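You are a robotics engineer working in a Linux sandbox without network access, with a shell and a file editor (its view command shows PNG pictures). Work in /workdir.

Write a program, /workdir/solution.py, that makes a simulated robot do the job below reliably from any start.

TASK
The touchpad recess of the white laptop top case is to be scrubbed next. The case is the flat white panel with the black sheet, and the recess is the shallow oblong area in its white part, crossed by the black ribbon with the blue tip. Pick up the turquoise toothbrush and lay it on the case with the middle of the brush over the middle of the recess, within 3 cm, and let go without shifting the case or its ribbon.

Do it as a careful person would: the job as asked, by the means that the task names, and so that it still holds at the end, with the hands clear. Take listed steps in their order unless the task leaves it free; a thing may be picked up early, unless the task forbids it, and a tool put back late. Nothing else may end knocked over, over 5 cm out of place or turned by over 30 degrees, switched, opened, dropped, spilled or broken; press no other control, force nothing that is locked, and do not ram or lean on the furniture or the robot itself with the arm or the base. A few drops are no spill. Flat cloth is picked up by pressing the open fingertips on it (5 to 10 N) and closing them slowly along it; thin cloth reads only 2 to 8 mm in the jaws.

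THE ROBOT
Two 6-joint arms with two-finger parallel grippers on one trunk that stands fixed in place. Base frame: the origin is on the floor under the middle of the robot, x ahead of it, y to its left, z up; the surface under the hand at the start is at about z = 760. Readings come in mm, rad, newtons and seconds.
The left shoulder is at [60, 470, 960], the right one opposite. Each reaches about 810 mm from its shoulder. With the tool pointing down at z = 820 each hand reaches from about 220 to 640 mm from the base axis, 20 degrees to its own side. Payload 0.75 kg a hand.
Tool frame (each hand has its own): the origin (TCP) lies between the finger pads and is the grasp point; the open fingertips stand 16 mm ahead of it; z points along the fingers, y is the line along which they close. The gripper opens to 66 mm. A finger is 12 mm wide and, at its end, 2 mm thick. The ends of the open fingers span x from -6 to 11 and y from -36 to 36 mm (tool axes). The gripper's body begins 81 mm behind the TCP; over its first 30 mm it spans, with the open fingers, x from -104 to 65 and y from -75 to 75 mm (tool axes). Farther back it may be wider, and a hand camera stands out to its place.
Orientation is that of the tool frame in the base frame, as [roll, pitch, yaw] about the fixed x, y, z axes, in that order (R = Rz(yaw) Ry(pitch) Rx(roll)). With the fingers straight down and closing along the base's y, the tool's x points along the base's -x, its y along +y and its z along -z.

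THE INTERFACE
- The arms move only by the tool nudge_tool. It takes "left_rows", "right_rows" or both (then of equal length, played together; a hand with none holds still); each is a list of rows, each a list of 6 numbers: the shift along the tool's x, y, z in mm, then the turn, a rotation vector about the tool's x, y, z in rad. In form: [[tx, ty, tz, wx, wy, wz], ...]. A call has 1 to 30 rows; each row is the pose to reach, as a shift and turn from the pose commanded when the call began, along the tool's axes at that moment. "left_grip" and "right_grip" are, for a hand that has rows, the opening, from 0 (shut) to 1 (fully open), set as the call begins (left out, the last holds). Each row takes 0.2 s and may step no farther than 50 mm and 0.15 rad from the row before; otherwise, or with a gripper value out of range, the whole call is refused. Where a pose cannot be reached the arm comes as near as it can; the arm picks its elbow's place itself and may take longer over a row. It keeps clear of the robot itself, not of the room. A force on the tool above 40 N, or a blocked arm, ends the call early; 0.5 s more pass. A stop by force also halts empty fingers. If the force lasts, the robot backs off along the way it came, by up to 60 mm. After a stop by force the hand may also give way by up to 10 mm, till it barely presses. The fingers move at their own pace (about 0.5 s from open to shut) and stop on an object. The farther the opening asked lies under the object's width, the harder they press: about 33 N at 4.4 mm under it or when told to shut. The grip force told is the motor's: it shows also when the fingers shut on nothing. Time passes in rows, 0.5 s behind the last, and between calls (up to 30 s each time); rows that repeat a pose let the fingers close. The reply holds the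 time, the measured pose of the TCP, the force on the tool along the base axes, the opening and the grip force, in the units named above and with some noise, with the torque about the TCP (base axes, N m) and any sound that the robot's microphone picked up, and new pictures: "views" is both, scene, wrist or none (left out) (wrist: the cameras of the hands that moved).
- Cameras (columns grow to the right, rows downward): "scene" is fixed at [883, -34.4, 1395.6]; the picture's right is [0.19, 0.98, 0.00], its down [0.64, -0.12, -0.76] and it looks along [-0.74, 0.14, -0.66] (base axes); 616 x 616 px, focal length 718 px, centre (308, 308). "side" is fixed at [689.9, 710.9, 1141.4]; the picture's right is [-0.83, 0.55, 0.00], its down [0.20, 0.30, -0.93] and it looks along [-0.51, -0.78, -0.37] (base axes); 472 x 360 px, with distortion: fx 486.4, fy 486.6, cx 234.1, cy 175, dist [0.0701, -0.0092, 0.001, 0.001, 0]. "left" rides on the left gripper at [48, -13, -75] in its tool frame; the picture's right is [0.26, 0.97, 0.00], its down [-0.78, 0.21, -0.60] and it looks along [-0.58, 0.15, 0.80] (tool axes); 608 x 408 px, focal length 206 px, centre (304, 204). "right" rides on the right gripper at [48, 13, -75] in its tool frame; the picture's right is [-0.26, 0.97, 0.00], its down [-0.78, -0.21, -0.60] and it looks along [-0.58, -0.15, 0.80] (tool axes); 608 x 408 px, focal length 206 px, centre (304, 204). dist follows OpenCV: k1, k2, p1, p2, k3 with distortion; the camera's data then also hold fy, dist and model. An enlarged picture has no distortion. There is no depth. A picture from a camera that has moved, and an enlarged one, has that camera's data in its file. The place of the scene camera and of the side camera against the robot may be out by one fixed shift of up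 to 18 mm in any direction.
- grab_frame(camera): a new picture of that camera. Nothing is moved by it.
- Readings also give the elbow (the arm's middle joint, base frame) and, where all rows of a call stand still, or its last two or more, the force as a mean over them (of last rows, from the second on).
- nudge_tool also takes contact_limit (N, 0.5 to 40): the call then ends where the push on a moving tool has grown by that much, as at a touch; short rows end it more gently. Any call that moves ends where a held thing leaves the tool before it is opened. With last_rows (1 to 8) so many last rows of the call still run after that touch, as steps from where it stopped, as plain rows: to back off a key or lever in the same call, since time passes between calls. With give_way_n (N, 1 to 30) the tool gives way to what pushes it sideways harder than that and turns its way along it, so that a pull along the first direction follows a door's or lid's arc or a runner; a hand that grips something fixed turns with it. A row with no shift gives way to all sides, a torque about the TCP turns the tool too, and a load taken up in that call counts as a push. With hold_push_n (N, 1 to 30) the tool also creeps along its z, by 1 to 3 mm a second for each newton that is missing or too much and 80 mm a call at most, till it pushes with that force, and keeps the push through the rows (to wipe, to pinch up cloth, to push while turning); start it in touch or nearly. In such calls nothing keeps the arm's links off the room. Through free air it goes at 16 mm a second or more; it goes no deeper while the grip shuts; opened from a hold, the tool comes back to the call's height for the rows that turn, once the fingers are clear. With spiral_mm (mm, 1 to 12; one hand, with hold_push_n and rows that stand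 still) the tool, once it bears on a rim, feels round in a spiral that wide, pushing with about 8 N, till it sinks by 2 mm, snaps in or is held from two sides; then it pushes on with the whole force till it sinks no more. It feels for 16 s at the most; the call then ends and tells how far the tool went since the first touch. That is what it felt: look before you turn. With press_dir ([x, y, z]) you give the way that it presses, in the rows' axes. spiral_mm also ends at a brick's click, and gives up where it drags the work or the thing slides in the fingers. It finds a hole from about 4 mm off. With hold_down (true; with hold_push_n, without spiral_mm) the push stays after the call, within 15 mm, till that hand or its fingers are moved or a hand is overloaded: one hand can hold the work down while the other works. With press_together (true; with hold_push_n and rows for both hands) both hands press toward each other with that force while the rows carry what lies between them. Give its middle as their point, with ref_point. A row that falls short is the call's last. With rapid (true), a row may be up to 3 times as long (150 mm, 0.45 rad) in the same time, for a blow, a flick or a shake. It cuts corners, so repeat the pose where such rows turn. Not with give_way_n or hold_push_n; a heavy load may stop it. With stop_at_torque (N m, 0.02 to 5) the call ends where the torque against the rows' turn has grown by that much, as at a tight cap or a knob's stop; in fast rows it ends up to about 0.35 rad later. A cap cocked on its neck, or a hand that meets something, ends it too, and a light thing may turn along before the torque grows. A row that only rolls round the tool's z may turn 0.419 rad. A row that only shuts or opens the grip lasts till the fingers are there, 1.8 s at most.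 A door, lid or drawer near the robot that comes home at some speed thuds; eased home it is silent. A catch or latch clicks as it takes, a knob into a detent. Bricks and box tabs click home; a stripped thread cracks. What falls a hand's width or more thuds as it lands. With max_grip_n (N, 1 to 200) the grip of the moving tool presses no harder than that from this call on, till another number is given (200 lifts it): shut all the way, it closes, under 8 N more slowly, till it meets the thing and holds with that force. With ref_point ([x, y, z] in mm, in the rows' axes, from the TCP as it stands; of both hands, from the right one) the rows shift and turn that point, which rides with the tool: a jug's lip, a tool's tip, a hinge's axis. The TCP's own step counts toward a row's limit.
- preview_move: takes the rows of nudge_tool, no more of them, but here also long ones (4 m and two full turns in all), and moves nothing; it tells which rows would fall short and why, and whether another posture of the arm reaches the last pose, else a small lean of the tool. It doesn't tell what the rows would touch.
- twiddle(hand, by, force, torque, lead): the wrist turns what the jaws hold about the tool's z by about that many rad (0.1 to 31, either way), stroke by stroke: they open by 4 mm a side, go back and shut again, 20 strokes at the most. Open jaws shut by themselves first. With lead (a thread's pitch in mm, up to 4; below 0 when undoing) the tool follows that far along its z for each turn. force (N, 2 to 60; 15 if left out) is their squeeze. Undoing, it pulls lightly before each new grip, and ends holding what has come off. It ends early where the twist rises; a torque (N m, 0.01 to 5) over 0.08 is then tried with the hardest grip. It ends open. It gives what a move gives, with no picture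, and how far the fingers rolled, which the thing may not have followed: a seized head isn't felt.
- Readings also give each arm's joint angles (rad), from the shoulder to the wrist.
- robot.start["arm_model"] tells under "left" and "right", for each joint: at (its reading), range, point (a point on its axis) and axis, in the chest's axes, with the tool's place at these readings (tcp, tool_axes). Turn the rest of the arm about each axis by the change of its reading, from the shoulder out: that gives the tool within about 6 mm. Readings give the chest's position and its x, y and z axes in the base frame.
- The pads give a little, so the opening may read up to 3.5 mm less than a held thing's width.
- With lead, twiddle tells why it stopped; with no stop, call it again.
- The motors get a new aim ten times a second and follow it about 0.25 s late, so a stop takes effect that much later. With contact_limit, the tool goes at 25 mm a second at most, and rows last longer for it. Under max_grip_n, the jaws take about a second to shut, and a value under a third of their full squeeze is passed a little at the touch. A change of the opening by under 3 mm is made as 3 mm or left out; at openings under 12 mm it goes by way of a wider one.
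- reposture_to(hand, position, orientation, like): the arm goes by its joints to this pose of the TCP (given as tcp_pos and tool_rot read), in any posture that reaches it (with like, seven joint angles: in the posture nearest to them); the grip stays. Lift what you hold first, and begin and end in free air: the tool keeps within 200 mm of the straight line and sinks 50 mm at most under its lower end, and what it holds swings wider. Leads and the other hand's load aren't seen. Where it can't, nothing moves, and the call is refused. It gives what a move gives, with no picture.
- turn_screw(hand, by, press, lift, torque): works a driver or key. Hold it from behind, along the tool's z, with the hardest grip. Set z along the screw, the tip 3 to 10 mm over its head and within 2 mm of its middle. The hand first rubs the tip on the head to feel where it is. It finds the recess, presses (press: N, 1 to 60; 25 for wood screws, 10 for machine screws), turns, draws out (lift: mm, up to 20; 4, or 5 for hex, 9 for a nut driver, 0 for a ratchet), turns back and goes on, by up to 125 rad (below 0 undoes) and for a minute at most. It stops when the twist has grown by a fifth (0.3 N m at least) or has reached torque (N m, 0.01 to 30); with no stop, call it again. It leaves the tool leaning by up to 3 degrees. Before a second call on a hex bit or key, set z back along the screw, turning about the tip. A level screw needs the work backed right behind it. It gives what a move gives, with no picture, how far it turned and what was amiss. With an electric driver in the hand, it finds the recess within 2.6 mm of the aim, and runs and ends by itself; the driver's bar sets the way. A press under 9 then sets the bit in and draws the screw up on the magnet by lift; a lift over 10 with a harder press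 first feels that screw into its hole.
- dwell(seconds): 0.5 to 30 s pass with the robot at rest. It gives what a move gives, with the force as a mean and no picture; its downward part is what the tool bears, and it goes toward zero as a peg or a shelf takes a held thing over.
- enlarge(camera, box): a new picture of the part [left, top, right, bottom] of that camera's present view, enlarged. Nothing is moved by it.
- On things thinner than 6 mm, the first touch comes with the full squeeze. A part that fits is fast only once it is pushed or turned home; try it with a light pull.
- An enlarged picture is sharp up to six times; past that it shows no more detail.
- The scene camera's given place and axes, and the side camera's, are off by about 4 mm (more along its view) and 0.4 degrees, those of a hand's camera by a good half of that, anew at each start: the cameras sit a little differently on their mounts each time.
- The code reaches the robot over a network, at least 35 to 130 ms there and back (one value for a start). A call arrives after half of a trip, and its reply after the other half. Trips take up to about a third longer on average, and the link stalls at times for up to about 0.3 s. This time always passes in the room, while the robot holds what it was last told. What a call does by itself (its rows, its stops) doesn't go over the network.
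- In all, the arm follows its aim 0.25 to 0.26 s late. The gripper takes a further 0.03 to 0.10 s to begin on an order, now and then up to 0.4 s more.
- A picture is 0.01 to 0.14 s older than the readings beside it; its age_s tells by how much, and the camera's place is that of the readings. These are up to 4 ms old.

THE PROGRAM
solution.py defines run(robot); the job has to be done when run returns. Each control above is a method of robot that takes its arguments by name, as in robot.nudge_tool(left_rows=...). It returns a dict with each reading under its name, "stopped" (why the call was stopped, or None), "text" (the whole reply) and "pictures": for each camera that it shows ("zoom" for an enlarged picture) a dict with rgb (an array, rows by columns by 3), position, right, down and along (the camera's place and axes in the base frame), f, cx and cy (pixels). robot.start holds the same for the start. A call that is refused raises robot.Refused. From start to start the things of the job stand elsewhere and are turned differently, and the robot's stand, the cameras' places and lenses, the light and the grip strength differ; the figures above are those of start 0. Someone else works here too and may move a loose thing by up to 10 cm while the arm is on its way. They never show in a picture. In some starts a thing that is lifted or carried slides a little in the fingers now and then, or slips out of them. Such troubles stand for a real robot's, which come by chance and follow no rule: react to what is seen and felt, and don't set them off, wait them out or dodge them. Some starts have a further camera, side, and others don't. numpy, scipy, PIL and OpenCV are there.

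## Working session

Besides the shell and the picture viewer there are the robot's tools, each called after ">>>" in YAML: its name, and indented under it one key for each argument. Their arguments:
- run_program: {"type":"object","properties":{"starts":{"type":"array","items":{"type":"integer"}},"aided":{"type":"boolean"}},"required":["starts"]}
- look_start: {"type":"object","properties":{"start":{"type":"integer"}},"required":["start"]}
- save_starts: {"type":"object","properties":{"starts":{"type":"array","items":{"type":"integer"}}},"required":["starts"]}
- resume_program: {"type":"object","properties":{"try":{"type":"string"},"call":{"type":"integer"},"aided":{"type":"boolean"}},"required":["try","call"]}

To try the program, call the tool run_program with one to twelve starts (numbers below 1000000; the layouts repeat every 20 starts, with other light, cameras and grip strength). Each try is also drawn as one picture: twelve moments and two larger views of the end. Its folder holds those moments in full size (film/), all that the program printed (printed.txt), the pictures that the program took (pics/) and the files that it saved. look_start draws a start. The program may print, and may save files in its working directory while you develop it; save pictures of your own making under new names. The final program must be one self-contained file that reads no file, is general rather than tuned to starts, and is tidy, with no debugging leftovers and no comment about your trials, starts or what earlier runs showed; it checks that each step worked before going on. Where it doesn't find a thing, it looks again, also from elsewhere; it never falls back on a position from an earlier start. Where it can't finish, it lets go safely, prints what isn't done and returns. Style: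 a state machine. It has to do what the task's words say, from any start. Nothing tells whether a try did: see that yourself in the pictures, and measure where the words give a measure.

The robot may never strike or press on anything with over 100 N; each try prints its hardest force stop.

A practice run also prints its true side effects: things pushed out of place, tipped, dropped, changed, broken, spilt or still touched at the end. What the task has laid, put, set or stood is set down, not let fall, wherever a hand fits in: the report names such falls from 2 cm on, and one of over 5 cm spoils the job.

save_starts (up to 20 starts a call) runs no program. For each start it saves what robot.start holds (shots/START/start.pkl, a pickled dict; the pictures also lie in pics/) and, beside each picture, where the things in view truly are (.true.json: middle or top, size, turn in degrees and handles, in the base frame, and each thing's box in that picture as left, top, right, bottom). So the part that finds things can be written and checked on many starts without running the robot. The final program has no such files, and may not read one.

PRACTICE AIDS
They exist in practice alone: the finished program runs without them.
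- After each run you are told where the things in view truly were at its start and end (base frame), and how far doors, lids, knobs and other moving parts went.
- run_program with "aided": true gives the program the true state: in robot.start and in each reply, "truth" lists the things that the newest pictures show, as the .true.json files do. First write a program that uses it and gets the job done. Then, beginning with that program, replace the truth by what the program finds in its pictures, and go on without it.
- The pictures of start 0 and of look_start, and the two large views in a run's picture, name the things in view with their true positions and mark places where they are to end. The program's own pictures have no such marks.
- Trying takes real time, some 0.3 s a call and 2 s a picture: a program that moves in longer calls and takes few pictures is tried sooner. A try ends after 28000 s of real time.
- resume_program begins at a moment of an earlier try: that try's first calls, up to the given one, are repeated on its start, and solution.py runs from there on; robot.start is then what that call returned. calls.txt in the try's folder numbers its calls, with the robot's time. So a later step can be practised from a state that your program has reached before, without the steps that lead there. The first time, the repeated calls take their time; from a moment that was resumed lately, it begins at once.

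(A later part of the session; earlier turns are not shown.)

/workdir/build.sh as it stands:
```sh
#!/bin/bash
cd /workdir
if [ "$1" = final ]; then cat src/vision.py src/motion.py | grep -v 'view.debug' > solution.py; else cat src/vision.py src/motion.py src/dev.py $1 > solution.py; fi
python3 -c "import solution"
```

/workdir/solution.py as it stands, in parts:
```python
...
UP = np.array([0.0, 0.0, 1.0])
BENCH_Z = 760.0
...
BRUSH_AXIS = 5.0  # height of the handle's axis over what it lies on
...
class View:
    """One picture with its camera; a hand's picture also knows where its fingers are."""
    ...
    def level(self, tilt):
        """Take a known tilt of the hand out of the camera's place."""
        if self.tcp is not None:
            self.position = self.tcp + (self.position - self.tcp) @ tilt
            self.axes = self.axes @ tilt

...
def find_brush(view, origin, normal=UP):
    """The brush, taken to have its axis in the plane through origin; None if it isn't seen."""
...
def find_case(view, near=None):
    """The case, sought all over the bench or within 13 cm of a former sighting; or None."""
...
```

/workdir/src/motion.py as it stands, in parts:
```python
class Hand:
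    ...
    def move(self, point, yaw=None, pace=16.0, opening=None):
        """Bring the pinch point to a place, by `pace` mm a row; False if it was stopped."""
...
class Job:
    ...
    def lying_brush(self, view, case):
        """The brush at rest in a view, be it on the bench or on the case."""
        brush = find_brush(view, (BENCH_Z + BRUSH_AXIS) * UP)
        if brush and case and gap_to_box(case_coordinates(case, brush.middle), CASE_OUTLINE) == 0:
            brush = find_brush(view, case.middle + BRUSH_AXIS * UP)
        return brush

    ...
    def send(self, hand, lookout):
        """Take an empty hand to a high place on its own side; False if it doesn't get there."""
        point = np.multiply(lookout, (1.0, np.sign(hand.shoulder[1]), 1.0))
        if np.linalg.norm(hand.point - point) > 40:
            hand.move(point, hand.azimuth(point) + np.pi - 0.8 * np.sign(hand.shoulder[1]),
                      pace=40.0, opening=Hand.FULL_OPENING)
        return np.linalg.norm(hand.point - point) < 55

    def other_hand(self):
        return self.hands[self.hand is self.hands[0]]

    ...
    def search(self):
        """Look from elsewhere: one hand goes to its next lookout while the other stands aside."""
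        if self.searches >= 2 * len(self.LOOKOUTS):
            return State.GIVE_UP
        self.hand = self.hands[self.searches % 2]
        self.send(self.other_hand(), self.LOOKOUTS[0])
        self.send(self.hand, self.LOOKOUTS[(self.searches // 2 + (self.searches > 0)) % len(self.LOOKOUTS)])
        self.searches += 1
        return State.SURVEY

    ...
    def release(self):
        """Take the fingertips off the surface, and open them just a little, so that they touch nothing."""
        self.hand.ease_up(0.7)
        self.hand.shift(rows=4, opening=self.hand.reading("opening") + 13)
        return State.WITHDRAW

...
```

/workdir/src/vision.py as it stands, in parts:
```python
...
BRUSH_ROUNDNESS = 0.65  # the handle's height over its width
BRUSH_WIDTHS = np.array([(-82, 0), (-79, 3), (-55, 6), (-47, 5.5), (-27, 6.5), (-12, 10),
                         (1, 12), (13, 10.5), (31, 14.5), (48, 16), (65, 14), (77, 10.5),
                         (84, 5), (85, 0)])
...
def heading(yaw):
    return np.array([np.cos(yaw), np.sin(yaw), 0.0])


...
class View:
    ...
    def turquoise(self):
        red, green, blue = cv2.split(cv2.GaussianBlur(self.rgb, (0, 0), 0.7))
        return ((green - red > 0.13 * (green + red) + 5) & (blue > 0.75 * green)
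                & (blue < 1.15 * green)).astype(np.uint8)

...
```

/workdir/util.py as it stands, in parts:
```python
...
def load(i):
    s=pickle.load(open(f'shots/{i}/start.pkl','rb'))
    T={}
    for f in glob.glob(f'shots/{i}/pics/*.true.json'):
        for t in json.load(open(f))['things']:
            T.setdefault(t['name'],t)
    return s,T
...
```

```bash
cd /workdir && python3 - <<'E'
s=open('src/motion.py').read()
s=s.replace('"""Take the fingertips off the surface, and open them just a little, so that they touch nothing."""','"""Lift the fingertips off the surface and open them just a little, so that they touch nothing."""')
open('src/motion.py','w').write(s)
E
./build.sh final; wc -l solution.py; awk '{ if (length($0)>104) print FILENAME": "FNR": "length($0) }' solution.py; python3 -m pyflakes solution.py 2>&1 | head; grep -n -i -E 'debug|truth|pickle|open\(|start [0-9]|trial' solution.py; python3 - <<'E'
import ast,re
src=open('/workdir/solution.py').read(); t=ast.parse(src)
names=set()
for n in ast.walk(t):
    if isinstance(n,(ast.FunctionDef,ast.ClassDef)): names.add(n.name)
    if isinstance(n,ast.Assign):
        for x in n.targets:
            for y in ast.walk(x):
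                if isinstance(y,ast.Name): names.add(y.id)
                if isinstance(y,ast.Attribute): names.add(y.attr)
    if isinstance(n,(ast.Import,ast.ImportFrom)):
        for a in n.names: names.add(a.asname or a.name)
print([n for n in names if len(re.findall(r'\b'+re.escape(n)+r'\b',src))<2])
E
```

```text
958 solution.py
solution.py: 666: 106
solution.py: 728: 107
solution.py: 761: 108
solution.py: 796: 106
solution.py: 919: 106
python3.13: No module named pyflakes
['align', 'search', 'give_up', 'approach', 'finish', 'carry', 'survey']
```

```bash
cd /workdir && for n in 666 728 761 796 919; do sed -n ${n}p solution.py; done; awk '{ if (length($0)>100) c++ } END {print c}' solution.py
```

```text
                moved = cv2.warpAffine(room, np.array([[1, 0, -across], [0, 1, -down]]), room.shape[::-1])
        found = [(view, case, self.lying_brush(view, case or self.case)) for view, case in sightings or ()]
        self.send(self.hand, self.LOOKOUTS[(self.searches // 2 + (self.searches > 0)) % len(self.LOOKOUTS)])
            if not hand.move(point + height * UP, self.brush.yaw, opening=self.NARROW if stage else None):
        """Lift the fingertips off the surface and open them just a little, so that they touch nothing."""
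18
```

```bash
cd /workdir && python3 - <<'E'
s=open('src/motion.py').read()
def rep(a,b):
    global s
    assert s.count(a)==1,a
    s=s.replace(a,b)
rep('''                moved = cv2.warpAffine(room, np.array([[1, 0, -across], [0, 1, -down]]), room.shape[::-1])
''','''                shift = np.array([[1, 0, -across], [0, 1, -down]])
                moved = cv2.warpAffine(room, shift, room.shape[::-1])
''')
rep('''        found = [(view, case, self.lying_brush(view, case or self.case)) for view, case in sightings or ()]
''','''        found = [(view, case, self.lying_brush(view, case or self.case))
                 for view, case in sightings or ()]
''')
rep('''        self.send(self.other_hand(), self.LOOKOUTS[0])
        self.send(self.hand, self.LOOKOUTS[(self.searches // 2 + (self.searches > 0)) % len(self.LOOKOUTS)])
''','''        lookout = (self.searches // 2 + (self.searches > 0)) % len(self.LOOKOUTS)
        self.send(self.other_hand(), self.LOOKOUTS[0])
        self.send(self.hand, self.LOOKOUTS[lookout])
''')
rep('''            if not hand.move(point + height * UP, self.brush.yaw, opening=self.NARROW if stage else None):
''','''            opening = self.NARROW if stage else None
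            if not hand.move(point + height * UP, self.brush.yaw, opening=opening):
''')
rep('"""Lift the fingertips off the surface and open them just a little, so that they touch nothing."""','"""Ease the fingertips off the surface and open them only a little, to touch nothing."""')
open('src/motion.py','w').write(s)
E
./build.sh final; awk '{ if (length($0)>104) print FILENAME": "FNR": "length($0) }' solution.py; md5sum solution.py; cp solution.py final_v1.py
cat > t_parse.py <<'E'
E
sed -n 286,298p solution.py
```

```text
399541f882294ad739a87fa913db8482  solution.py
        peaks = 8 + np.argmax(steps * (1 - 0.4 * (offsets[8:-8] / span) ** 2), axis=1)
        rays = probes[used, peaks[used]] - view.position
        pose = least_squares(misfit, pose, args=(rays, used), x_scale="jac").x
    agreed = np.abs(gaps(pose, rays, used)) < 2.0
    if np.abs(normals[used][agreed]).sum(0).min() < 6:
        return None
    return Case(pose[:3], wrap(pose[3]), agreed.sum() / shown.sum(), rotation(pose[4], pose[5], 0))


class Hand:
    """One arm. It is steered by its pinch point, between the fingers just behind their ends."""

    PINCH = 11.0
```

>>> run_program:
  starts: [100,101,102,103,104,105,106,107,108,109]

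```text
start 100: the program ran to its end; ended at 127 s after 116 calls; force stops 0; side effects: none; picture: runs/017_start100/film.png
truly, at the start (base frame, mm): old toothbrush middle [381.0, 280.0, 768.0], turned -90.0 degrees; touchpad recess top [398.0, -121.0, 767.0], turned -90.0 degrees; keyboard ribbon middle [381.0, -116.0, 769.0], its own corners [[330.0, -104.0, 766.0], [330.0, -128.0, 766.0], [433.0, -128.0, 768.0], [433.0, -104.0, 768.0]], 100% lying open; laptop top case middle [446.0, -99.0, 767.0], turned -90.0 degrees; screw tray middle [663.0, 310.0, 776.0], turned -109.0 degrees; coin cell middle [691.0, 373.0, 766.0], turned -90.0 degrees; yellow warning plate middle [700.0, 292.0, 765.0], turned -132.0 degrees; buzzer disc middle [704.0, 266.0, 765.0], turned -91.0 degrees; touchpad bracket middle [598.0, 102.0, 762.0], turned -94.0 degrees; microfibre cloth middle [568.0, 618.0, 763.0], its own corners [[479.0, 700.0, 763.0], [486.0, 534.0, 763.0], [652.0, 538.0, 763.0], [646.0, 704.0, 763.0]], 100% lying open; memory module middle [790.0, 270.0, 868.0], turned -93.0 degrees; top tower drawer middle [815.0, 265.0, 967.0], slid to 0.0 (shut 0.0, open 95.0); cartridge fuse middle [681.0, 548.0, 763.0], turned -101.0 degrees; 9 V battery middle [730.0, 500.0, 784.0], turned -82.0 degrees; memory module middle [815.0, 270.0, 915.0], turned -85.0 degrees; fourth tower drawer middle [815.0, 263.0, 920.0], slid to 0.0 (shut 0.0, open 95.0)
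truly, at the end (base frame, mm): old toothbrush middle [403.0, -121.0, 774.0], turned -89.0 degrees; touchpad recess top [398.0, -121.0, 767.0], turned -90.0 degrees; keyboard ribbon middle [382.0, -116.0, 768.0], its own corners [[330.0, -104.0, 768.0], [330.0, -128.0, 768.0], [433.0, -128.0, 768.0], [433.0, -104.0, 768.0]], 100% lying open; laptop fan middle [549.0, -348.0, 772.0], turned to -0.0 degrees (shut 0.0, open 360.0); laptop top case middle [446.0, -99.0, 767.0], turned -90.0 degrees; opened laptop middle [567.0, -443.0, 769.0], turned -100.0 degrees; hard drive middle [604.0, -382.0, 778.0], turned -78.0 degrees; screw tray middle [663.0, 310.0, 776.0], turned -109.0 degrees
truly, parts that move: top tower drawer slides from 0 (shut) to 95 (open) mm: 0 at the start, 0 to 0 on the way, 0 at the end; fourth tower drawer slides from 0 (shut) to 95 (open) mm: 0 at the start, 0 to 0 on the way, 0 at the end; bottom tower drawer slides from 0 (shut) to 95 (open) mm: 0 at the start, 0 to 0 on the way, 0 at the end; third tower drawer slides from 0 (shut) to 95 (open) mm: 0 at the start, 0 to 0 on the way, 0 at the end; laptop lid turns from 0 (shut) to 130 (open) degrees: 108.5 at the start, 108.5 to 108.5 on the way, 108.5 at the end; laptop fan turns from 0 (shut) to 360 (open) degrees: -0 at the start, -0 to -0 on the way, -0 at the end
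The brush's middle lies 4 mm from the middle of the recess.
The brush's middle lies 4 mm from the middle of the recess.
Done: the toothbrush lies over the touchpad recess, and the hands are clear.

start 101: the program ran to its end; ended at 150 s after 145 calls; force stops 0; side effects: none; picture: runs/017_start101/film.png
truly, at the start (base frame, mm): old toothbrush middle [333.0, 114.0, 768.0], turned -90.0 degrees; touchpad recess top [448.0, -171.0, 767.0], turned -90.0 degrees; keyboard ribbon middle [431.0, -166.0, 769.0], its own corners [[380.0, -154.0, 766.0], [380.0, -178.0, 766.0], [483.0, -178.0, 768.0], [483.0, -154.0, 768.0]], 100% lying open; laptop fan middle [599.0, -398.0, 772.0], turned to -0.0 degrees (shut 0.0, open 360.0); laptop top case middle [496.0, -149.0, 767.0], turned -90.0 degrees; hard drive middle [654.0, -432.0, 778.0], turned -78.0 degrees; opened laptop middle [617.0, -493.0, 769.0], turned -100.0 degrees; laptop lid middle [739.0, -515.0, 866.0], turned to 108.5 degrees (shut 0.0, open 130.0); red precision screwdriver middle [741.0, -221.0, 769.0], turned 86.0 degrees; orange precision screwdriver middle [759.0, -276.0, 768.0], turned 99.0 degrees; card reader middle [757.0, -418.0, 767.0], turned -100.0 degrees; woven work mat middle [773.0, -100.0, 761.0], turned -92.0 degrees; touchpad bracket middle [648.0, 52.0, 762.0], turned -94.0 degrees; clear bit cover middle [860.0, -387.0, 829.0], turned -105.0 degrees; tape roll middle [838.0, -461.0, 828.0], turned to -0.0 degrees (shut 0.0, open 360.0); tape dispenser middle [826.0, -461.0, 810.0], turned -90.0 degrees
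truly, at the end (base frame, mm): old toothbrush middle [453.0, -170.0, 774.0], turned -89.0 degrees; touchpad recess top [448.0, -171.0, 767.0], turned -90.0 degrees; keyboard ribbon middle [432.0, -166.0, 768.0], its own corners [[380.0, -154.0, 768.0], [380.0, -178.0, 768.0], [483.0, -178.0, 768.0], [483.0, -154.0, 768.0]], 100% lying open; laptop top case middle [496.0, -148.0, 767.0], turned -90.0 degrees; laptop fan middle [599.0, -398.0, 772.0], turned to -0.0 degrees (shut 0.0, open 360.0); opened laptop middle [617.0, -493.0, 769.0], turned -100.0 degrees
truly, parts that move: laptop fan turns from 0 (shut) to 360 (open) degrees: -0 at the start, -0 to -0 on the way, -0 at the end; laptop lid turns from 0 (shut) to 130 (open) degrees: 108.5 at the start, 108.5 to 108.5 on the way, 108.5 at the end; tape roll turns from 0 (shut) to 360 (open) degrees: -0 at the start, -0 to -0 on the way, -0 at the end
Trying again: the toothbrush is not where it was.
The brush's middle lies 4 mm from the middle of the recess.
The brush's middle lies 4 mm from the middle of the recess.
Done: the toothbrush lies over the touchpad recess, and the hands are clear.

start 102: the program ran to its end; ended at 137 s after 133 calls; force stops 0; side effects: none; picture: runs/017_start102/film.png
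truly, at the start (base frame, mm): old toothbrush middle [393.0, 289.0, 768.0], turned -90.0 degrees; touchpad recess top [398.0, -121.0, 767.0], turned -90.0 degrees; keyboard ribbon middle [381.0, -116.0, 769.0], its own corners [[330.0, -104.0, 766.0], [330.0, -128.0, 766.0], [433.0, -128.0, 768.0], [433.0, -104.0, 768.0]], 100% lying open; laptop top case middle [446.0, -99.0, 767.0], turned -90.0 degrees; touchpad bracket middle [598.0, 102.0, 762.0], turned -94.0 degrees; screw tray middle [663.0, 310.0, 776.0], turned -109.0 degrees
truly, at the end (base frame, mm): old toothbrush middle [402.0, -122.0, 774.0], turned -89.0 degrees; touchpad recess top [398.0, -121.0, 767.0], turned -90.0 degrees; keyboard ribbon middle [382.0, -116.0, 768.0], its own corners [[330.0, -104.0, 768.0], [330.0, -128.0, 768.0], [433.0, -128.0, 768.0], [433.0, -104.0, 768.0]], 100% lying open; laptop top case middle [446.0, -99.0, 767.0], turned -90.0 degrees; laptop fan middle [549.0, -348.0, 772.0], turned to -0.0 degrees (shut 0.0, open 360.0); opened laptop middle [567.0, -443.0, 769.0], turned -100.0 degrees; hard drive middle [604.0, -382.0, 778.0], turned -78.0 degrees
truly, parts that move: laptop fan turns from 0 (shut) to 360 (open) degrees: -0 at the start, -0 to -0 on the way, -0 at the end; third tower drawer slides from 0 (shut) to 95 (open) mm: 0 at the start, 0 to 0 on the way, 0 at the end; fourth tower drawer slides from 0 (shut) to 95 (open) mm: 0 at the start, 0 to 0 on the way, 0 at the end; bottom tower drawer slides from 0 (shut) to 95 (open) mm: 0 at the start, 0 to 0 on the way, 0 at the end; second tower drawer slides from 0 (shut) to 95 (open) mm: 56 at the start, 56 to 56 on the way, 56 at the end; top tower drawer slides from 0 (shut) to 95 (open) mm: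 0 at the start, 0 to 0 on the way, 0 at the end
Trying again: the toothbrush is no longer under the hand.
The brush's middle lies 6 mm from the middle of the recess.
The brush's middle lies 3 mm from the middle of the recess.
Done: the toothbrush lies over the touchpad recess, and the hands are clear.

start 103: the program ran to its end; ended at 174 s after 205 calls; force stops 0; side effects: none; picture: runs/017_start103/film.png
truly, at the start (base frame, mm): old toothbrush middle [378.0, 271.0, 768.0], turned -90.0 degrees; touchpad recess top [448.0, -121.0, 767.0], turned -90.0 degrees; keyboard ribbon middle [431.0, -116.0, 769.0], its own corners [[380.0, -104.0, 766.0], [380.0, -128.0, 766.0], [483.0, -128.0, 768.0], [483.0, -104.0, 768.0]], 100% lying open; laptop top case middle [496.0, -99.0, 767.0], turned -90.0 degrees; screw tray middle [713.0, 310.0, 776.0], turned -109.0 degrees; touchpad bracket middle [648.0, 102.0, 762.0], turned -94.0 degrees; yellow warning plate middle [750.0, 292.0, 765.0], turned -132.0 degrees
truly, at the end (base frame, mm): old toothbrush middle [392.0, -72.0, 772.0], turned -35.0 degrees; touchpad recess top [448.0, -121.0, 767.0], turned -90.0 degrees; keyboard ribbon middle [431.0, -116.0, 769.0], its own corners [[380.0, -104.0, 766.0], [380.0, -128.0, 766.0], [483.0, -128.0, 768.0], [483.0, -104.0, 768.0]], 100% lying open; laptop top case middle [496.0, -99.0, 767.0], turned -90.0 degrees; laptop fan middle [599.0, -348.0, 772.0], turned to -0.0 degrees (shut 0.0, open 360.0); opened laptop middle [617.0, -443.0, 769.0], turned -100.0 degrees; hard drive middle [654.0, -382.0, 778.0], turned -78.0 degrees
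truly, parts that move: laptop fan turns from 0 (shut) to 360 (open) degrees: -0 at the start, -0 to -0 on the way, -0 at the end
The left hand was stopped: stopped in row 7 (left hand): the held thing left the tool; the commanded pose is now the measured one
Trying again: the toothbrush slipped out of the fingers.
The right hand was stopped: stopped in row 12 (right hand): the held thing left the tool; the commanded pose is now the measured one
Trying again: the toothbrush slipped out of the fingers.
Trying again: the toothbrush does not show under the hand.
Trying again: the toothbrush does not show under the hand.
Trying again: the toothbrush does not show under the hand.
Trying again: the toothbrush does not show under the hand.
Trying again: the toothbrush does not show under the hand.
Trying again: the toothbrush does not show under the hand.
Trying again: the toothbrush does not show under the hand.
Trying again: the toothbrush does not show under the hand.
Trying again: the toothbrush does not show under the hand.
Trying again: the toothbrush does not show under the hand.
Trying again: the toothbrush does not show under the hand.
Trying again: the toothbrush does not show under the hand.
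Trying again: the toothbrush does not show under the hand.
Not done: the toothbrush is not known to lie over the recess; it did not come to lie there in many tries.

start 104: the program ran to its end; ended at 128 s after 122 calls; force stops 0; side effects: none; picture: runs/017_start104/film.png
truly, at the start (base frame, mm): old toothbrush middle [387.0, 277.0, 768.0], turned -90.0 degrees; touchpad recess top [398.0, -121.0, 767.0], turned -90.0 degrees; keyboard ribbon middle [381.0, -116.0, 769.0], its own corners [[330.0, -104.0, 766.0], [330.0, -128.0, 766.0], [433.0, -128.0, 768.0], [433.0, -104.0, 768.0]], 100% lying open; laptop top case middle [446.0, -99.0, 767.0], turned -90.0 degrees; touchpad bracket middle [598.0, 102.0, 762.0], turned -94.0 degrees; screw tray middle [663.0, 310.0, 776.0], turned -109.0 degrees; coin cell middle [691.0, 373.0, 766.0], turned -90.0 degrees; memory module middle [790.0, 270.0, 868.0], turned -93.0 degrees; pink pry tool middle [769.0, 245.0, 774.0], turned -90.0 degrees; top tower drawer middle [815.0, 265.0, 967.0], slid to 0.0 (shut 0.0, open 95.0); fourth tower drawer middle [815.0, 263.0, 920.0], slid to 0.0 (shut 0.0, open 95.0); memory module middle [815.0, 270.0, 915.0], turned -85.0 degrees; drawer tower middle [815.0, 262.0, 881.0], turned -90.0 degrees; third tower drawer middle [815.0, 263.0, 873.0], slid to 0.0 (shut 0.0, open 95.0); antistatic wrap middle [822.0, 232.0, 993.0], its own corners [[770.0, 321.0, 1005.0], [733.0, 187.0, 961.0], [872.0, 169.0, 933.0], [908.0, 294.0, 995.0]], 70% lying open; blue pry tool middle [789.0, 235.0, 774.0], turned -87.0 degrees
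truly, at the end (base frame, mm): old toothbrush middle [397.0, -123.0, 774.0], turned -91.0 degrees; touchpad recess top [398.0, -121.0, 767.0], turned -90.0 degrees; keyboard ribbon middle [381.0, -116.0, 768.0], its own corners [[330.0, -104.0, 768.0], [330.0, -128.0, 768.0], [433.0, -128.0, 768.0], [433.0, -104.0, 768.0]], 100% lying open; laptop top case middle [446.0, -99.0, 767.0], turned -90.0 degrees; laptop fan middle [549.0, -348.0, 772.0], turned to -0.0 degrees (shut 0.0, open 360.0); opened laptop middle [567.0, -443.0, 769.0], turned -100.0 degrees; hard drive middle [604.0, -382.0, 778.0], turned -78.0 degrees; touchpad bracket middle [598.0, 102.0, 762.0], turned -94.0 degrees; screw tray middle [663.0, 310.0, 776.0], turned -109.0 degrees
truly, parts that move: top tower drawer slides from 0 (shut) to 95 (open) mm: 0 at the start, 0 to 0 on the way, 0 at the end; fourth tower drawer slides from 0 (shut) to 95 (open) mm: 0 at the start, 0 to 0 on the way, 0 at the end; third tower drawer slides from 0 (shut) to 95 (open) mm: 0 at the start, 0 to 0 on the way, 0 at the end; bottom tower drawer slides from 0 (shut) to 95 (open) mm: 0 at the start, 0 to 0 on the way, 0 at the end; second tower drawer slides from 0 (shut) to 95 (open) mm: 56 at the start, 56 to 56 on the way, 56 at the end; laptop fan turns from 0 (shut) to 360 (open) degrees: -0 at the start, -0 to -0 on the way, -0 at the end; laptop lid turns from 0 (shut) to 130 (open) degrees: 108.5 at the start, 108.5 to 108.5 on the way, 108.5 at the end
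The brush's middle lies 2 mm from the middle of the recess.
The brush's middle lies 3 mm from the middle of the recess.
Done: the toothbrush lies over the touchpad recess, and the hands are clear.

start 105: the program ran to its end; ended at 142 s after 134 calls; force stops 0; side effects: none; picture: runs/017_start105/film.png
truly, at the start (base frame, mm): old toothbrush middle [456.0, 141.0, 768.0], turned -90.0 degrees; touchpad recess top [448.0, -121.0, 767.0], turned -90.0 degrees; keyboard ribbon middle [431.0, -116.0, 769.0], its own corners [[380.0, -104.0, 766.0], [380.0, -128.0, 766.0], [483.0, -128.0, 768.0], [483.0, -104.0, 768.0]], 100% lying open; laptop top case middle [496.0, -99.0, 767.0], turned -90.0 degrees; touchpad bracket middle [648.0, 102.0, 762.0], turned -94.0 degrees; screw tray middle [713.0, 310.0, 776.0], turned -109.0 degrees; laptop fan middle [599.0, -348.0, 772.0], turned to -0.0 degrees (shut 0.0, open 360.0)
truly, at the end (base frame, mm): old toothbrush middle [451.0, -121.0, 774.0], turned -91.0 degrees; touchpad recess top [448.0, -121.0, 767.0], turned -90.0 degrees; keyboard ribbon middle [432.0, -116.0, 768.0], its own corners [[380.0, -103.0, 768.0], [380.0, -127.0, 768.0], [483.0, -128.0, 768.0], [483.0, -104.0, 768.0]], 100% lying open; laptop top case middle [496.0, -99.0, 767.0], turned -90.0 degrees; laptop fan middle [599.0, -348.0, 772.0], turned to -0.0 degrees (shut 0.0, open 360.0); opened laptop middle [617.0, -443.0, 769.0], turned -100.0 degrees; hard drive middle [654.0, -382.0, 778.0], turned -78.0 degrees
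truly, parts that move: laptop fan turns from 0 (shut) to 360 (open) degrees: -0 at the start, -0 to -0 on the way, -0 at the end; second tower drawer slides from 0 (shut) to 95 (open) mm: 56 at the start, 56 to 56 on the way, 56 at the end; third tower drawer slides from 0 (shut) to 95 (open) mm: 0 at the start, 0 to 0 on the way, 0 at the end; fourth tower drawer slides from 0 (shut) to 95 (open) mm: 0 at the start, 0 to 0 on the way, 0 at the end; bottom tower drawer slides from 0 (shut) to 95 (open) mm: 0 at the start, 0 to 0 on the way, 0 at the end
The brush's middle lies 3 mm from the middle of the recess.
The brush's middle lies 3 mm from the middle of the recess.
Done: the toothbrush lies over the touchpad recess, and the hands are clear.

start 106: the program ran to its end; ended at 204 s after 202 calls; force stops 0; side effects: none; picture: runs/017_start106/film.png
truly, at the start (base frame, mm): old toothbrush middle [313.0, 150.0, 768.0], turned -90.0 degrees; touchpad recess top [398.0, -121.0, 767.0], turned -90.0 degrees; keyboard ribbon middle [381.0, -116.0, 769.0], its own corners [[330.0, -104.0, 766.0], [330.0, -128.0, 766.0], [433.0, -128.0, 768.0], [433.0, -104.0, 768.0]], 100% lying open; laptop top case middle [446.0, -99.0, 767.0], turned -90.0 degrees; touchpad bracket middle [598.0, 102.0, 762.0], turned -94.0 degrees; screw tray middle [663.0, 310.0, 776.0], turned -109.0 degrees; laptop fan middle [549.0, -348.0, 772.0], turned to -0.0 degrees (shut 0.0, open 360.0); buzzer disc middle [704.0, 266.0, 765.0], turned -91.0 degrees; yellow warning plate middle [700.0, 292.0, 765.0], turned -132.0 degrees; coin cell middle [691.0, 373.0, 766.0], turned -90.0 degrees; memory module middle [790.0, 270.0, 868.0], turned -93.0 degrees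; antistatic wrap middle [822.0, 231.0, 993.0], its own corners [[770.0, 320.0, 1005.0], [733.0, 187.0, 961.0], [872.0, 169.0, 933.0], [908.0, 293.0, 995.0]], 70% lying open; top tower drawer middle [815.0, 265.0, 967.0], slid to 0.0 (shut 0.0, open 95.0)
truly, at the end (base frame, mm): old toothbrush middle [404.0, -119.0, 773.0], turned -90.0 degrees; touchpad recess top [398.0, -121.0, 767.0], turned -90.0 degrees; keyboard ribbon middle [381.0, -116.0, 769.0], its own corners [[330.0, -104.0, 766.0], [330.0, -128.0, 766.0], [433.0, -128.0, 768.0], [433.0, -104.0, 768.0]], 100% lying open; laptop top case middle [445.0, -99.0, 767.0], turned -90.0 degrees; laptop fan middle [549.0, -348.0, 772.0], turned to -0.0 degrees (shut 0.0, open 360.0); opened laptop middle [567.0, -443.0, 769.0], turned -100.0 degrees; hard drive middle [604.0, -382.0, 778.0], turned -78.0 degrees
truly, parts that move: laptop fan turns from 0 (shut) to 360 (open) degrees: -0 at the start, -0 to -0 on the way, -0 at the end; top tower drawer slides from 0 (shut) to 95 (open) mm: 0 at the start, 0 to 0 on the way, 0 at the end
The left hand was stopped: stopped in row 7 (left hand): the held thing left the tool; the commanded pose is now the measured one
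Trying again: the toothbrush slipped out of the fingers.
Trying again: the toothbrush has sagged in the fingers.
The brush's middle lies 5 mm from the middle of the recess.
The brush's middle lies 6 mm from the middle of the recess.
Done: the toothbrush lies over the touchpad recess, and the hands are clear.

start 107: the program ran to its end; ended at 138 s after 132 calls; force stops 0; side effects: none; picture: runs/017_start107/film.png
truly, at the start (base frame, mm): old toothbrush middle [356.0, 262.0, 768.0], turned -90.0 degrees; touchpad recess top [398.0, -121.0, 767.0], turned -90.0 degrees; keyboard ribbon middle [381.0, -116.0, 769.0], its own corners [[330.0, -104.0, 766.0], [330.0, -128.0, 766.0], [433.0, -128.0, 768.0], [433.0, -104.0, 768.0]], 100% lying open; laptop top case middle [446.0, -99.0, 767.0], turned -90.0 degrees; touchpad bracket middle [598.0, 102.0, 762.0], turned -94.0 degrees; screw tray middle [663.0, 310.0, 776.0], turned -109.0 degrees
truly, at the end (base frame, mm): old toothbrush middle [403.0, -121.0, 774.0], turned -89.0 degrees; touchpad recess top [398.0, -121.0, 767.0], turned -90.0 degrees; keyboard ribbon middle [382.0, -116.0, 768.0], its own corners [[330.0, -103.0, 767.0], [330.0, -127.0, 768.0], [433.0, -128.0, 768.0], [433.0, -104.0, 768.0]], 100% lying open; laptop top case middle [446.0, -99.0, 767.0], turned -90.0 degrees; laptop fan middle [549.0, -348.0, 772.0], turned to -0.0 degrees (shut 0.0, open 360.0); opened laptop middle [567.0, -443.0, 769.0], turned -100.0 degrees; hard drive middle [604.0, -382.0, 778.0], turned -78.0 degrees; touchpad bracket middle [598.0, 102.0, 762.0], turned -94.0 degrees; screw tray middle [663.0, 310.0, 776.0], turned -109.0 degrees
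truly, parts that move: laptop fan turns from 0 (shut) to 360 (open) degrees: -0 at the start, -0 to -0 on the way, -0 at the end
Trying again: the toothbrush is not where it was.
The brush's middle lies 4 mm from the middle of the recess.
The brush's middle lies 4 mm from the middle of the recess.
Done: the toothbrush lies over the touchpad recess, and the hands are clear.

start 108: the program ran to its end; ended at 201 s after 192 calls; force stops 0; side effects: none; picture: runs/017_start108/film.png
truly, at the start (base frame, mm): old toothbrush middle [343.0, 208.0, 768.0], turned -90.0 degrees; touchpad recess top [448.0, -71.0, 767.0], turned -90.0 degrees; keyboard ribbon middle [431.0, -66.0, 769.0], its own corners [[380.0, -54.0, 766.0], [380.0, -78.0, 766.0], [483.0, -78.0, 768.0], [483.0, -54.0, 768.0]], 100% lying open; laptop top case middle [496.0, -49.0, 767.0], turned -90.0 degrees; touchpad bracket middle [648.0, 152.0, 762.0], turned -94.0 degrees; laptop fan middle [599.0, -298.0, 772.0], turned to -0.0 degrees (shut 0.0, open 360.0); screw tray middle [713.0, 360.0, 776.0], turned -109.0 degrees
truly, at the end (base frame, mm): old toothbrush middle [453.0, -70.0, 774.0], turned -89.0 degrees; touchpad recess top [448.0, -71.0, 767.0], turned -90.0 degrees; keyboard ribbon middle [431.0, -66.0, 768.0], its own corners [[380.0, -54.0, 768.0], [380.0, -78.0, 768.0], [482.0, -78.0, 768.0], [482.0, -54.0, 768.0]], 100% lying open; laptop fan middle [599.0, -298.0, 772.0], turned to -0.0 degrees (shut 0.0, open 360.0); laptop top case middle [495.0, -49.0, 767.0], turned -90.0 degrees; opened laptop middle [617.0, -393.0, 769.0], turned -100.0 degrees; hard drive middle [654.0, -332.0, 778.0], turned -78.0 degrees
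truly, parts that move: laptop fan turns from 0 (shut) to 360 (open) degrees: -0 at the start, -0 to -0 on the way, -0 at the end
Trying again: the toothbrush is not where it was.
The right hand was stopped: stopped in row 8 (right hand): the held thing left the tool; the commanded pose is now the measured one
Trying again: the toothbrush slipped out of the fingers.
The right hand was stopped: stopped in row 7 (right hand): the held thing left the tool; the commanded pose is now the measured one
Trying again: the toothbrush slipped out of the fingers.
The brush's middle lies 6 mm from the middle of the recess.
The brush's middle lies 6 mm from the middle of the recess.
Done: the toothbrush lies over the touchpad recess, and the hands are clear.

start 109: the program ran to its end; ended at 142 s after 129 calls; force stops 0; side effects: none; picture: runs/017_start109/film.png
truly, at the start (base frame, mm): old toothbrush middle [369.0, 119.0, 768.0], turned -90.0 degrees; touchpad recess top [398.0, -171.0, 767.0], turned -90.0 degrees; keyboard ribbon middle [381.0, -166.0, 769.0], its own corners [[330.0, -154.0, 766.0], [330.0, -178.0, 766.0], [433.0, -178.0, 768.0], [433.0, -154.0, 768.0]], 100% lying open; laptop top case middle [446.0, -149.0, 767.0], turned -90.0 degrees; touchpad bracket middle [598.0, 52.0, 762.0], turned -94.0 degrees; screw tray middle [663.0, 260.0, 776.0], turned -109.0 degrees; yellow warning plate middle [700.0, 242.0, 765.0], turned -132.0 degrees
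truly, at the end (base frame, mm): old toothbrush middle [405.0, -169.0, 774.0], turned -90.0 degrees; touchpad recess top [398.0, -171.0, 767.0], turned -90.0 degrees; keyboard ribbon middle [382.0, -166.0, 768.0], its own corners [[330.0, -154.0, 768.0], [330.0, -178.0, 768.0], [433.0, -178.0, 768.0], [433.0, -154.0, 768.0]], 100% lying open; laptop top case middle [446.0, -149.0, 767.0], turned -90.0 degrees; laptop fan middle [549.0, -398.0, 772.0], turned to -0.0 degrees (shut 0.0, open 360.0); opened laptop middle [567.0, -493.0, 769.0], turned -100.0 degrees; hard drive middle [604.0, -432.0, 778.0], turned -78.0 degrees
truly, parts that move: second tower drawer slides from 0 (shut) to 95 (open) mm: 56 at the start, 56 to 56 on the way, 56 at the end; laptop fan turns from 0 (shut) to 360 (open) degrees: -0 at the start, -0 to -0 on the way, -0 at the end; third tower drawer slides from 0 (shut) to 95 (open) mm: 0 at the start, 0 to 0 on the way, 0 at the end
Trying again: the toothbrush is no longer under the hand.
The brush's middle lies 8 mm from the middle of the recess.
The brush's middle lies 7 mm from the middle of the recess.
Done: the toothbrush lies over the touchpad recess, and the hands are clear.
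```

```bash
cd /workdir && ls runs/017_start103/pics | wc -l; ls runs/017_start103/pics | tail -60 | tr '\n' ' '; cat runs/017_start103/calls.txt | sed -n 100,140p | tr '\n' ';'
```

```text
216
183_right.json 183_right.png 185_scene.json 185_scene.png 186_side.json 186_side.png 187_left.json 187_left.png 188_right.json 188_right.png 190_right.json 190_right.png 192_scene.json 192_scene.png 193_side.json 193_side.png 194_left.json 194_left.png 195_right.json 195_right.png 197_right.json 197_right.png 199_scene.json 199_scene.png 200_side.json 200_side.png 201_left.json 201_left.png 202_right.json 202_right.png 204_right.json 204_right.png 206_scene.json 206_scene.png 207_side.json 207_side.png 208_left.json 208_left.png 209_right.json 209_right.png 211_right.json 211_right.png 213_scene.json 213_scene.png 214_side.json 214_side.png 215_left.json 215_left.png 216_right.json 216_right.png 218_right.json 218_right.png 220_scene.json 220_scene.png 221_side.json 221_side.png 222_left.json 222_left.png 223_right.json 223_right.png 100 106.3 s nudge_tool;101 107.2 s nudge_tool;102 108.0 s nudge_tool;103 108.0 s grab_frame;104 109.9 s nudge_tool;105 110.0 s grab_frame;106 112.2 s nudge_tool;107 112.2 s grab_frame;108 115.8 s nudge_tool;109 117.2 s nudge_tool;110 117.3 s grab_frame;111 117.4 s grab_frame;112 117.8 s grab_frame;113 118.8 s grab_frame;114 120.6 s nudge_tool;115 120.7 s grab_frame;116 122.0 s nudge_tool;117 122.1 s grab_frame;118 122.2 s grab_frame;119 122.6 s grab_frame;120 122.9 s grab_frame;121 124.3 s nudge_tool;122 124.4 s grab_frame;123 125.8 s nudge_tool;124 125.9 s grab_frame;125 126.0 s grab_frame;126 126.4 s grab_frame;127 126.7 s grab_frame;128 128.2 s nudge_tool;129 128.2 s grab_frame;130 129.7 s nudge_tool;131 129.7 s grab_frame;132 129.8 s grab_frame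;133 130.3 s grab_frame;134 131.2 s grab_frame;135 132.7 s nudge_tool;136 132.8 s grab_frame;137 134.2 s nudge_tool;138 134.3 s grab_frame;139 134.4 s grab_frame;140 134.8 s grab_frame;
```

View /workdir/runs/017_start103/film.png

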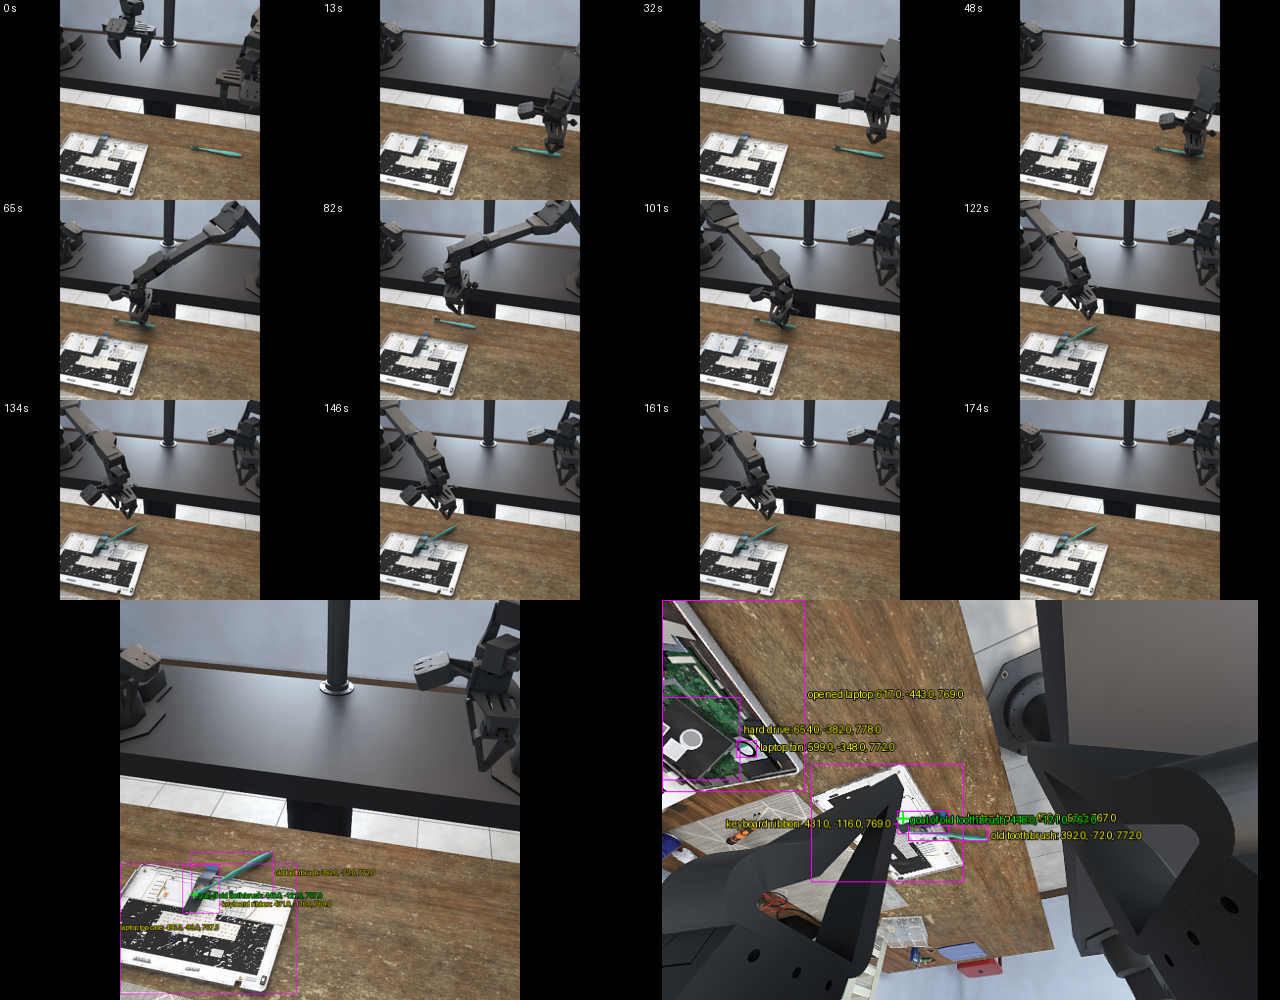

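```bash
cd /workdir && cat runs/017_start103/pics/218_right.json; echo; cat t_view.py | head -30
```

```text
{"position": [336.7, -22.0, 950.5], "right": [0.8113, 0.5822, -0.0513], "down": [0.5174, -0.6746, 0.5264], "along": [0.2719, -0.4537, -0.8487], "f": 206.5, "cx": 304.0, "cy": 204.0, "age_s": 0.034}
import sys,pickle,cv2,numpy as np
from solution import *
def getview(r):
    c=list(r['pictures'])[0]; p=dict(r['pictures'][c]); p['rgb']=cv2.imdecode(p['rgb'],1)
    if c in('left','right'):
        return c,View(p,np.array(r[c+'_tcp_pos']),Rotation.from_euler('xyz',r[c+'_tool_rot']).as_matrix(),r[c+'_opening'])
    return c,View(p)
if __name__=='__main__':
    log=pickle.load(open(f'runs/{sys.argv[1]}/log.pkl','rb'))
    tiles=[]
    for i in map(int,sys.argv[2:]):
        st,r=log[i]; c,v=getview(r)
        t=r['T'].get('laptop top case',{'centre':[470,-99,767]})
        near=Case(np.array(t['centre']),0.0)
        v.debug=None
        case=find_case(v,near)
        img=v.rgb.astype(np.uint8).copy(); s=(v.surfaces()*255).astype(np.uint8)
        if v.debug:
            pose,pts,ag,_=v.debug
            for q,a in zip(v.project(pts),ag): cv2.circle(img,tuple(q.round().astype(int).tolist()),1,(0,255,0) if a else (255,0,0),-1)
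        print(i,st,c,case and (case.middle.round(),np.degrees(case.yaw).round(),round(case.match,2),np.degrees(Rotation.from_matrix(case.tilt).as_rotvec()).round(1)),t['centre'], v.debug and v.debug[3])
        tiles.append(cv2.resize(np.hstack([img,s]),(1216,408)))
    cv2.imwrite('pics/a.png',np.vstack(tiles)[...,::-1])
```

View /workdir/runs/017_start103/pics/218_right.png

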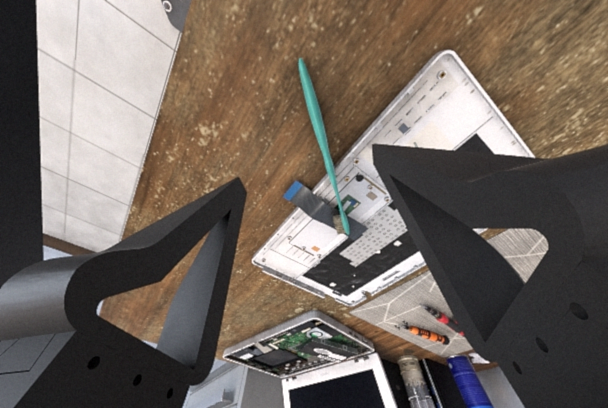

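```bash
cd /workdir && cat > t_file.py <<'E'
import json,sys,cv2,numpy as np
import solution as S
from solution import *
def fileview(path,opening=66.0):
    j=json.load(open(path+'.json')); j['rgb']=cv2.imread(path+'.png')[...,::-1]
    side=path.split('_')[-1]
    if side not in('left','right'): return View(j)
    s=1 if side=='right' else -1
    cam=np.array([[-0.26*s,0.97,0],[-0.78,-0.21*s,-0.60],[-0.58,-0.15*s,0.80]]); u,_,vt=np.linalg.svd(cam); cam=u@vt
    R=np.array([j['right'],j['down'],j['along']]).T@cam
    return View(j,np.array(j['position'])-R@np.array([48,13*s,-75]),R,opening)
if __name__=='__main__':
    old=S.fit_brush
    def spy(*a):
        b=old(*a); print('   fit',b.middle.round(),np.degrees(b.yaw).round(),round(b.match,3),round(b.seen,2)); return b
    S.fit_brush=spy
    for p in sys.argv[1:]:
        v=fileview(p); c=find_case(v)
        if c: v.level(c.tilt)
        print(p, c and (c.middle.round(), round(c.match,2), np.degrees(Rotation.from_matrix(c.tilt).as_rotvec()).round(1)))
        find_brush(v,(BENCH_Z+BRUSH_AXIS)*UP); find_brush(v,(BENCH_Z+BRUSH_AXIS+7)*UP)
E
R=runs/017_start103/pics; python3 t_file.py $R/218_right $R/216_right $R/213_scene $R/214_side $R/215_left $R/211_right
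```

```text
runs/017_start103/pics/218_right (array([ 498., -106.,  772.]), np.float64(0.87), array([2.4, 5.1, 0. ]))
   fit [402. -79. 765.] 144.0 0.854 1.0
   fit [401. -77. 772.] 144.0 0.88 1.0
runs/017_start103/pics/216_right (array([ 497., -107.,  772.]), np.float64(0.88), array([2.5, 5.1, 0. ]))
   fit [402. -79. 765.] 144.0 0.853 1.0
   fit [401. -78. 772.] 144.0 0.877 1.0
runs/017_start103/pics/213_scene (array([ 496., -107.,  771.]), np.float64(0.89), array([-0.,  0.,  0.]))
   fit [386. -83. 765.] 141.0 0.939 1.0
   fit [392. -81. 772.] 141.0 0.941 1.0
runs/017_start103/pics/214_side (array([ 497., -111.,  770.]), np.float64(1.0), array([0., 0., 0.]))
   fit [394. -69. 765.] 148.0 0.953 1.0
   fit [399. -78. 772.] 148.0 0.948 1.0
runs/017_start103/pics/215_left (array([ 513., -104.,  764.]), np.float64(0.63), array([ 0.1, -1.6,  0. ]))
   fit [409. -84. 765.] 143.0 0.832 1.0
   fit [407. -76. 772.] 143.0 0.846 1.0
runs/017_start103/pics/211_right (array([ 497., -107.,  772.]), np.float64(0.87), array([2.5, 5.1, 0. ]))
   fit [402. -78. 765.] 144.0 0.838 1.0
   fit [401. -78. 772.] 144.0 0.865 1.0
```

```bash
cd /workdir && cat > t_prof.py <<'E'
import sys
from t_file import *
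def profile(view,origin,normal=UP):
    mask=view.turquoise(); n,labels,stats,_=cv2.connectedComponentsWithStats(mask)
    out=[]
    old=S.fit_brush
    def spy(view,normal,points,areas,member):
        b=old(view,normal,points,areas,member)
        ax=heading(b.yaw); al=(points-b.middle)@ax; sd=(points-b.middle)@np.cross(normal,ax)
        m=(abs(sd)<14)&(abs(al)<130)
        sight=view.position-b.middle
        wid=np.hypot(1,BRUSH_ROUNDNESS*(sight@np.cross(normal,ax))/(sight@normal))
        out.append((b,np.histogram(al[m],22,(-110,110),weights=areas[m])[0]/10/wid,wid)); return b
    S.fit_brush=spy; find_brush(view,origin,normal); S.fit_brush=old
    return max(out,key=lambda e:e[0].match) if out else None
if __name__=='__main__':
    np.set_printoptions(linewidth=200,precision=0,suppress=True)
    print(np.arange(-105,110,10.)); print(np.interp(np.arange(-105,110,10.),*BRUSH_WIDTHS.T))
    for p in sys.argv[1:]:
        v=fileview(p); c=find_case(v)
        if c: v.level(c.tilt)
        r=profile(v,772*UP)
        if r: print(r[1],round(r[0].match,2),round(r[2],2),p)
E
R=runs/017_start103/pics; python3 t_prof.py $R/218_right $R/213_scene $R/214_side $R/215_left; python3 - <<'E'
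import cv2,numpy as np
from t_file import *
v=fileview('runs/017_start103/pics/218_right')
a=v.rgb.astype(np.uint8)[40:260,250:400]; m=v.turquoise()[40:260,250:400]
b=a.copy(); b[m>0]=(255,0,255)
cv2.imwrite('pics/a.png',cv2.resize(np.hstack([a,b]),None,fx=3.5,fy=3.5,interpolation=cv2.INTER_NEAREST)[...,::-1])
E
```

```text
[-105.  -95.  -85.  -75.  -65.  -55.  -45.  -35.  -25.  -15.   -5.    5.   15.   25.   35.   45.   55.   65.   75.   85.   95.  105.]
[ 0.  0.  0.  4.  5.  6.  6.  6.  7.  9. 11. 12. 11. 13. 15. 16. 15. 14. 11.  0.  0.  0.]
[0. 0. 4. 7. 6. 6. 6. 3. 2. 5. 6. 6. 6. 6. 8. 8. 9. 8. 6. 3. 0. 0.] 0.88 1.0 runs/017_start103/pics/218_right
[ 0.  0.  0.  5. 11.  9.  5.  4.  5.  7. 10.  9.  8. 10. 13. 13. 14. 11. 10.  2.  0.  0.] 0.94 1.13 runs/017_start103/pics/213_scene
[ 0.  0.  0.  0.  3.  5.  4.  1.  1.  5.  6.  8.  8.  8. 10. 10. 11. 10.  6.  0.  0.  0.] 0.95 1.11 runs/017_start103/pics/214_side
[ 0.  0.  2.  9. 10.  4.  2.  0.  1.  4.  8.  8.  8.  8. 11. 11. 11. 11.  8.  4.  0.  0.] 0.85 1.12 runs/017_start103/pics/215_left
```

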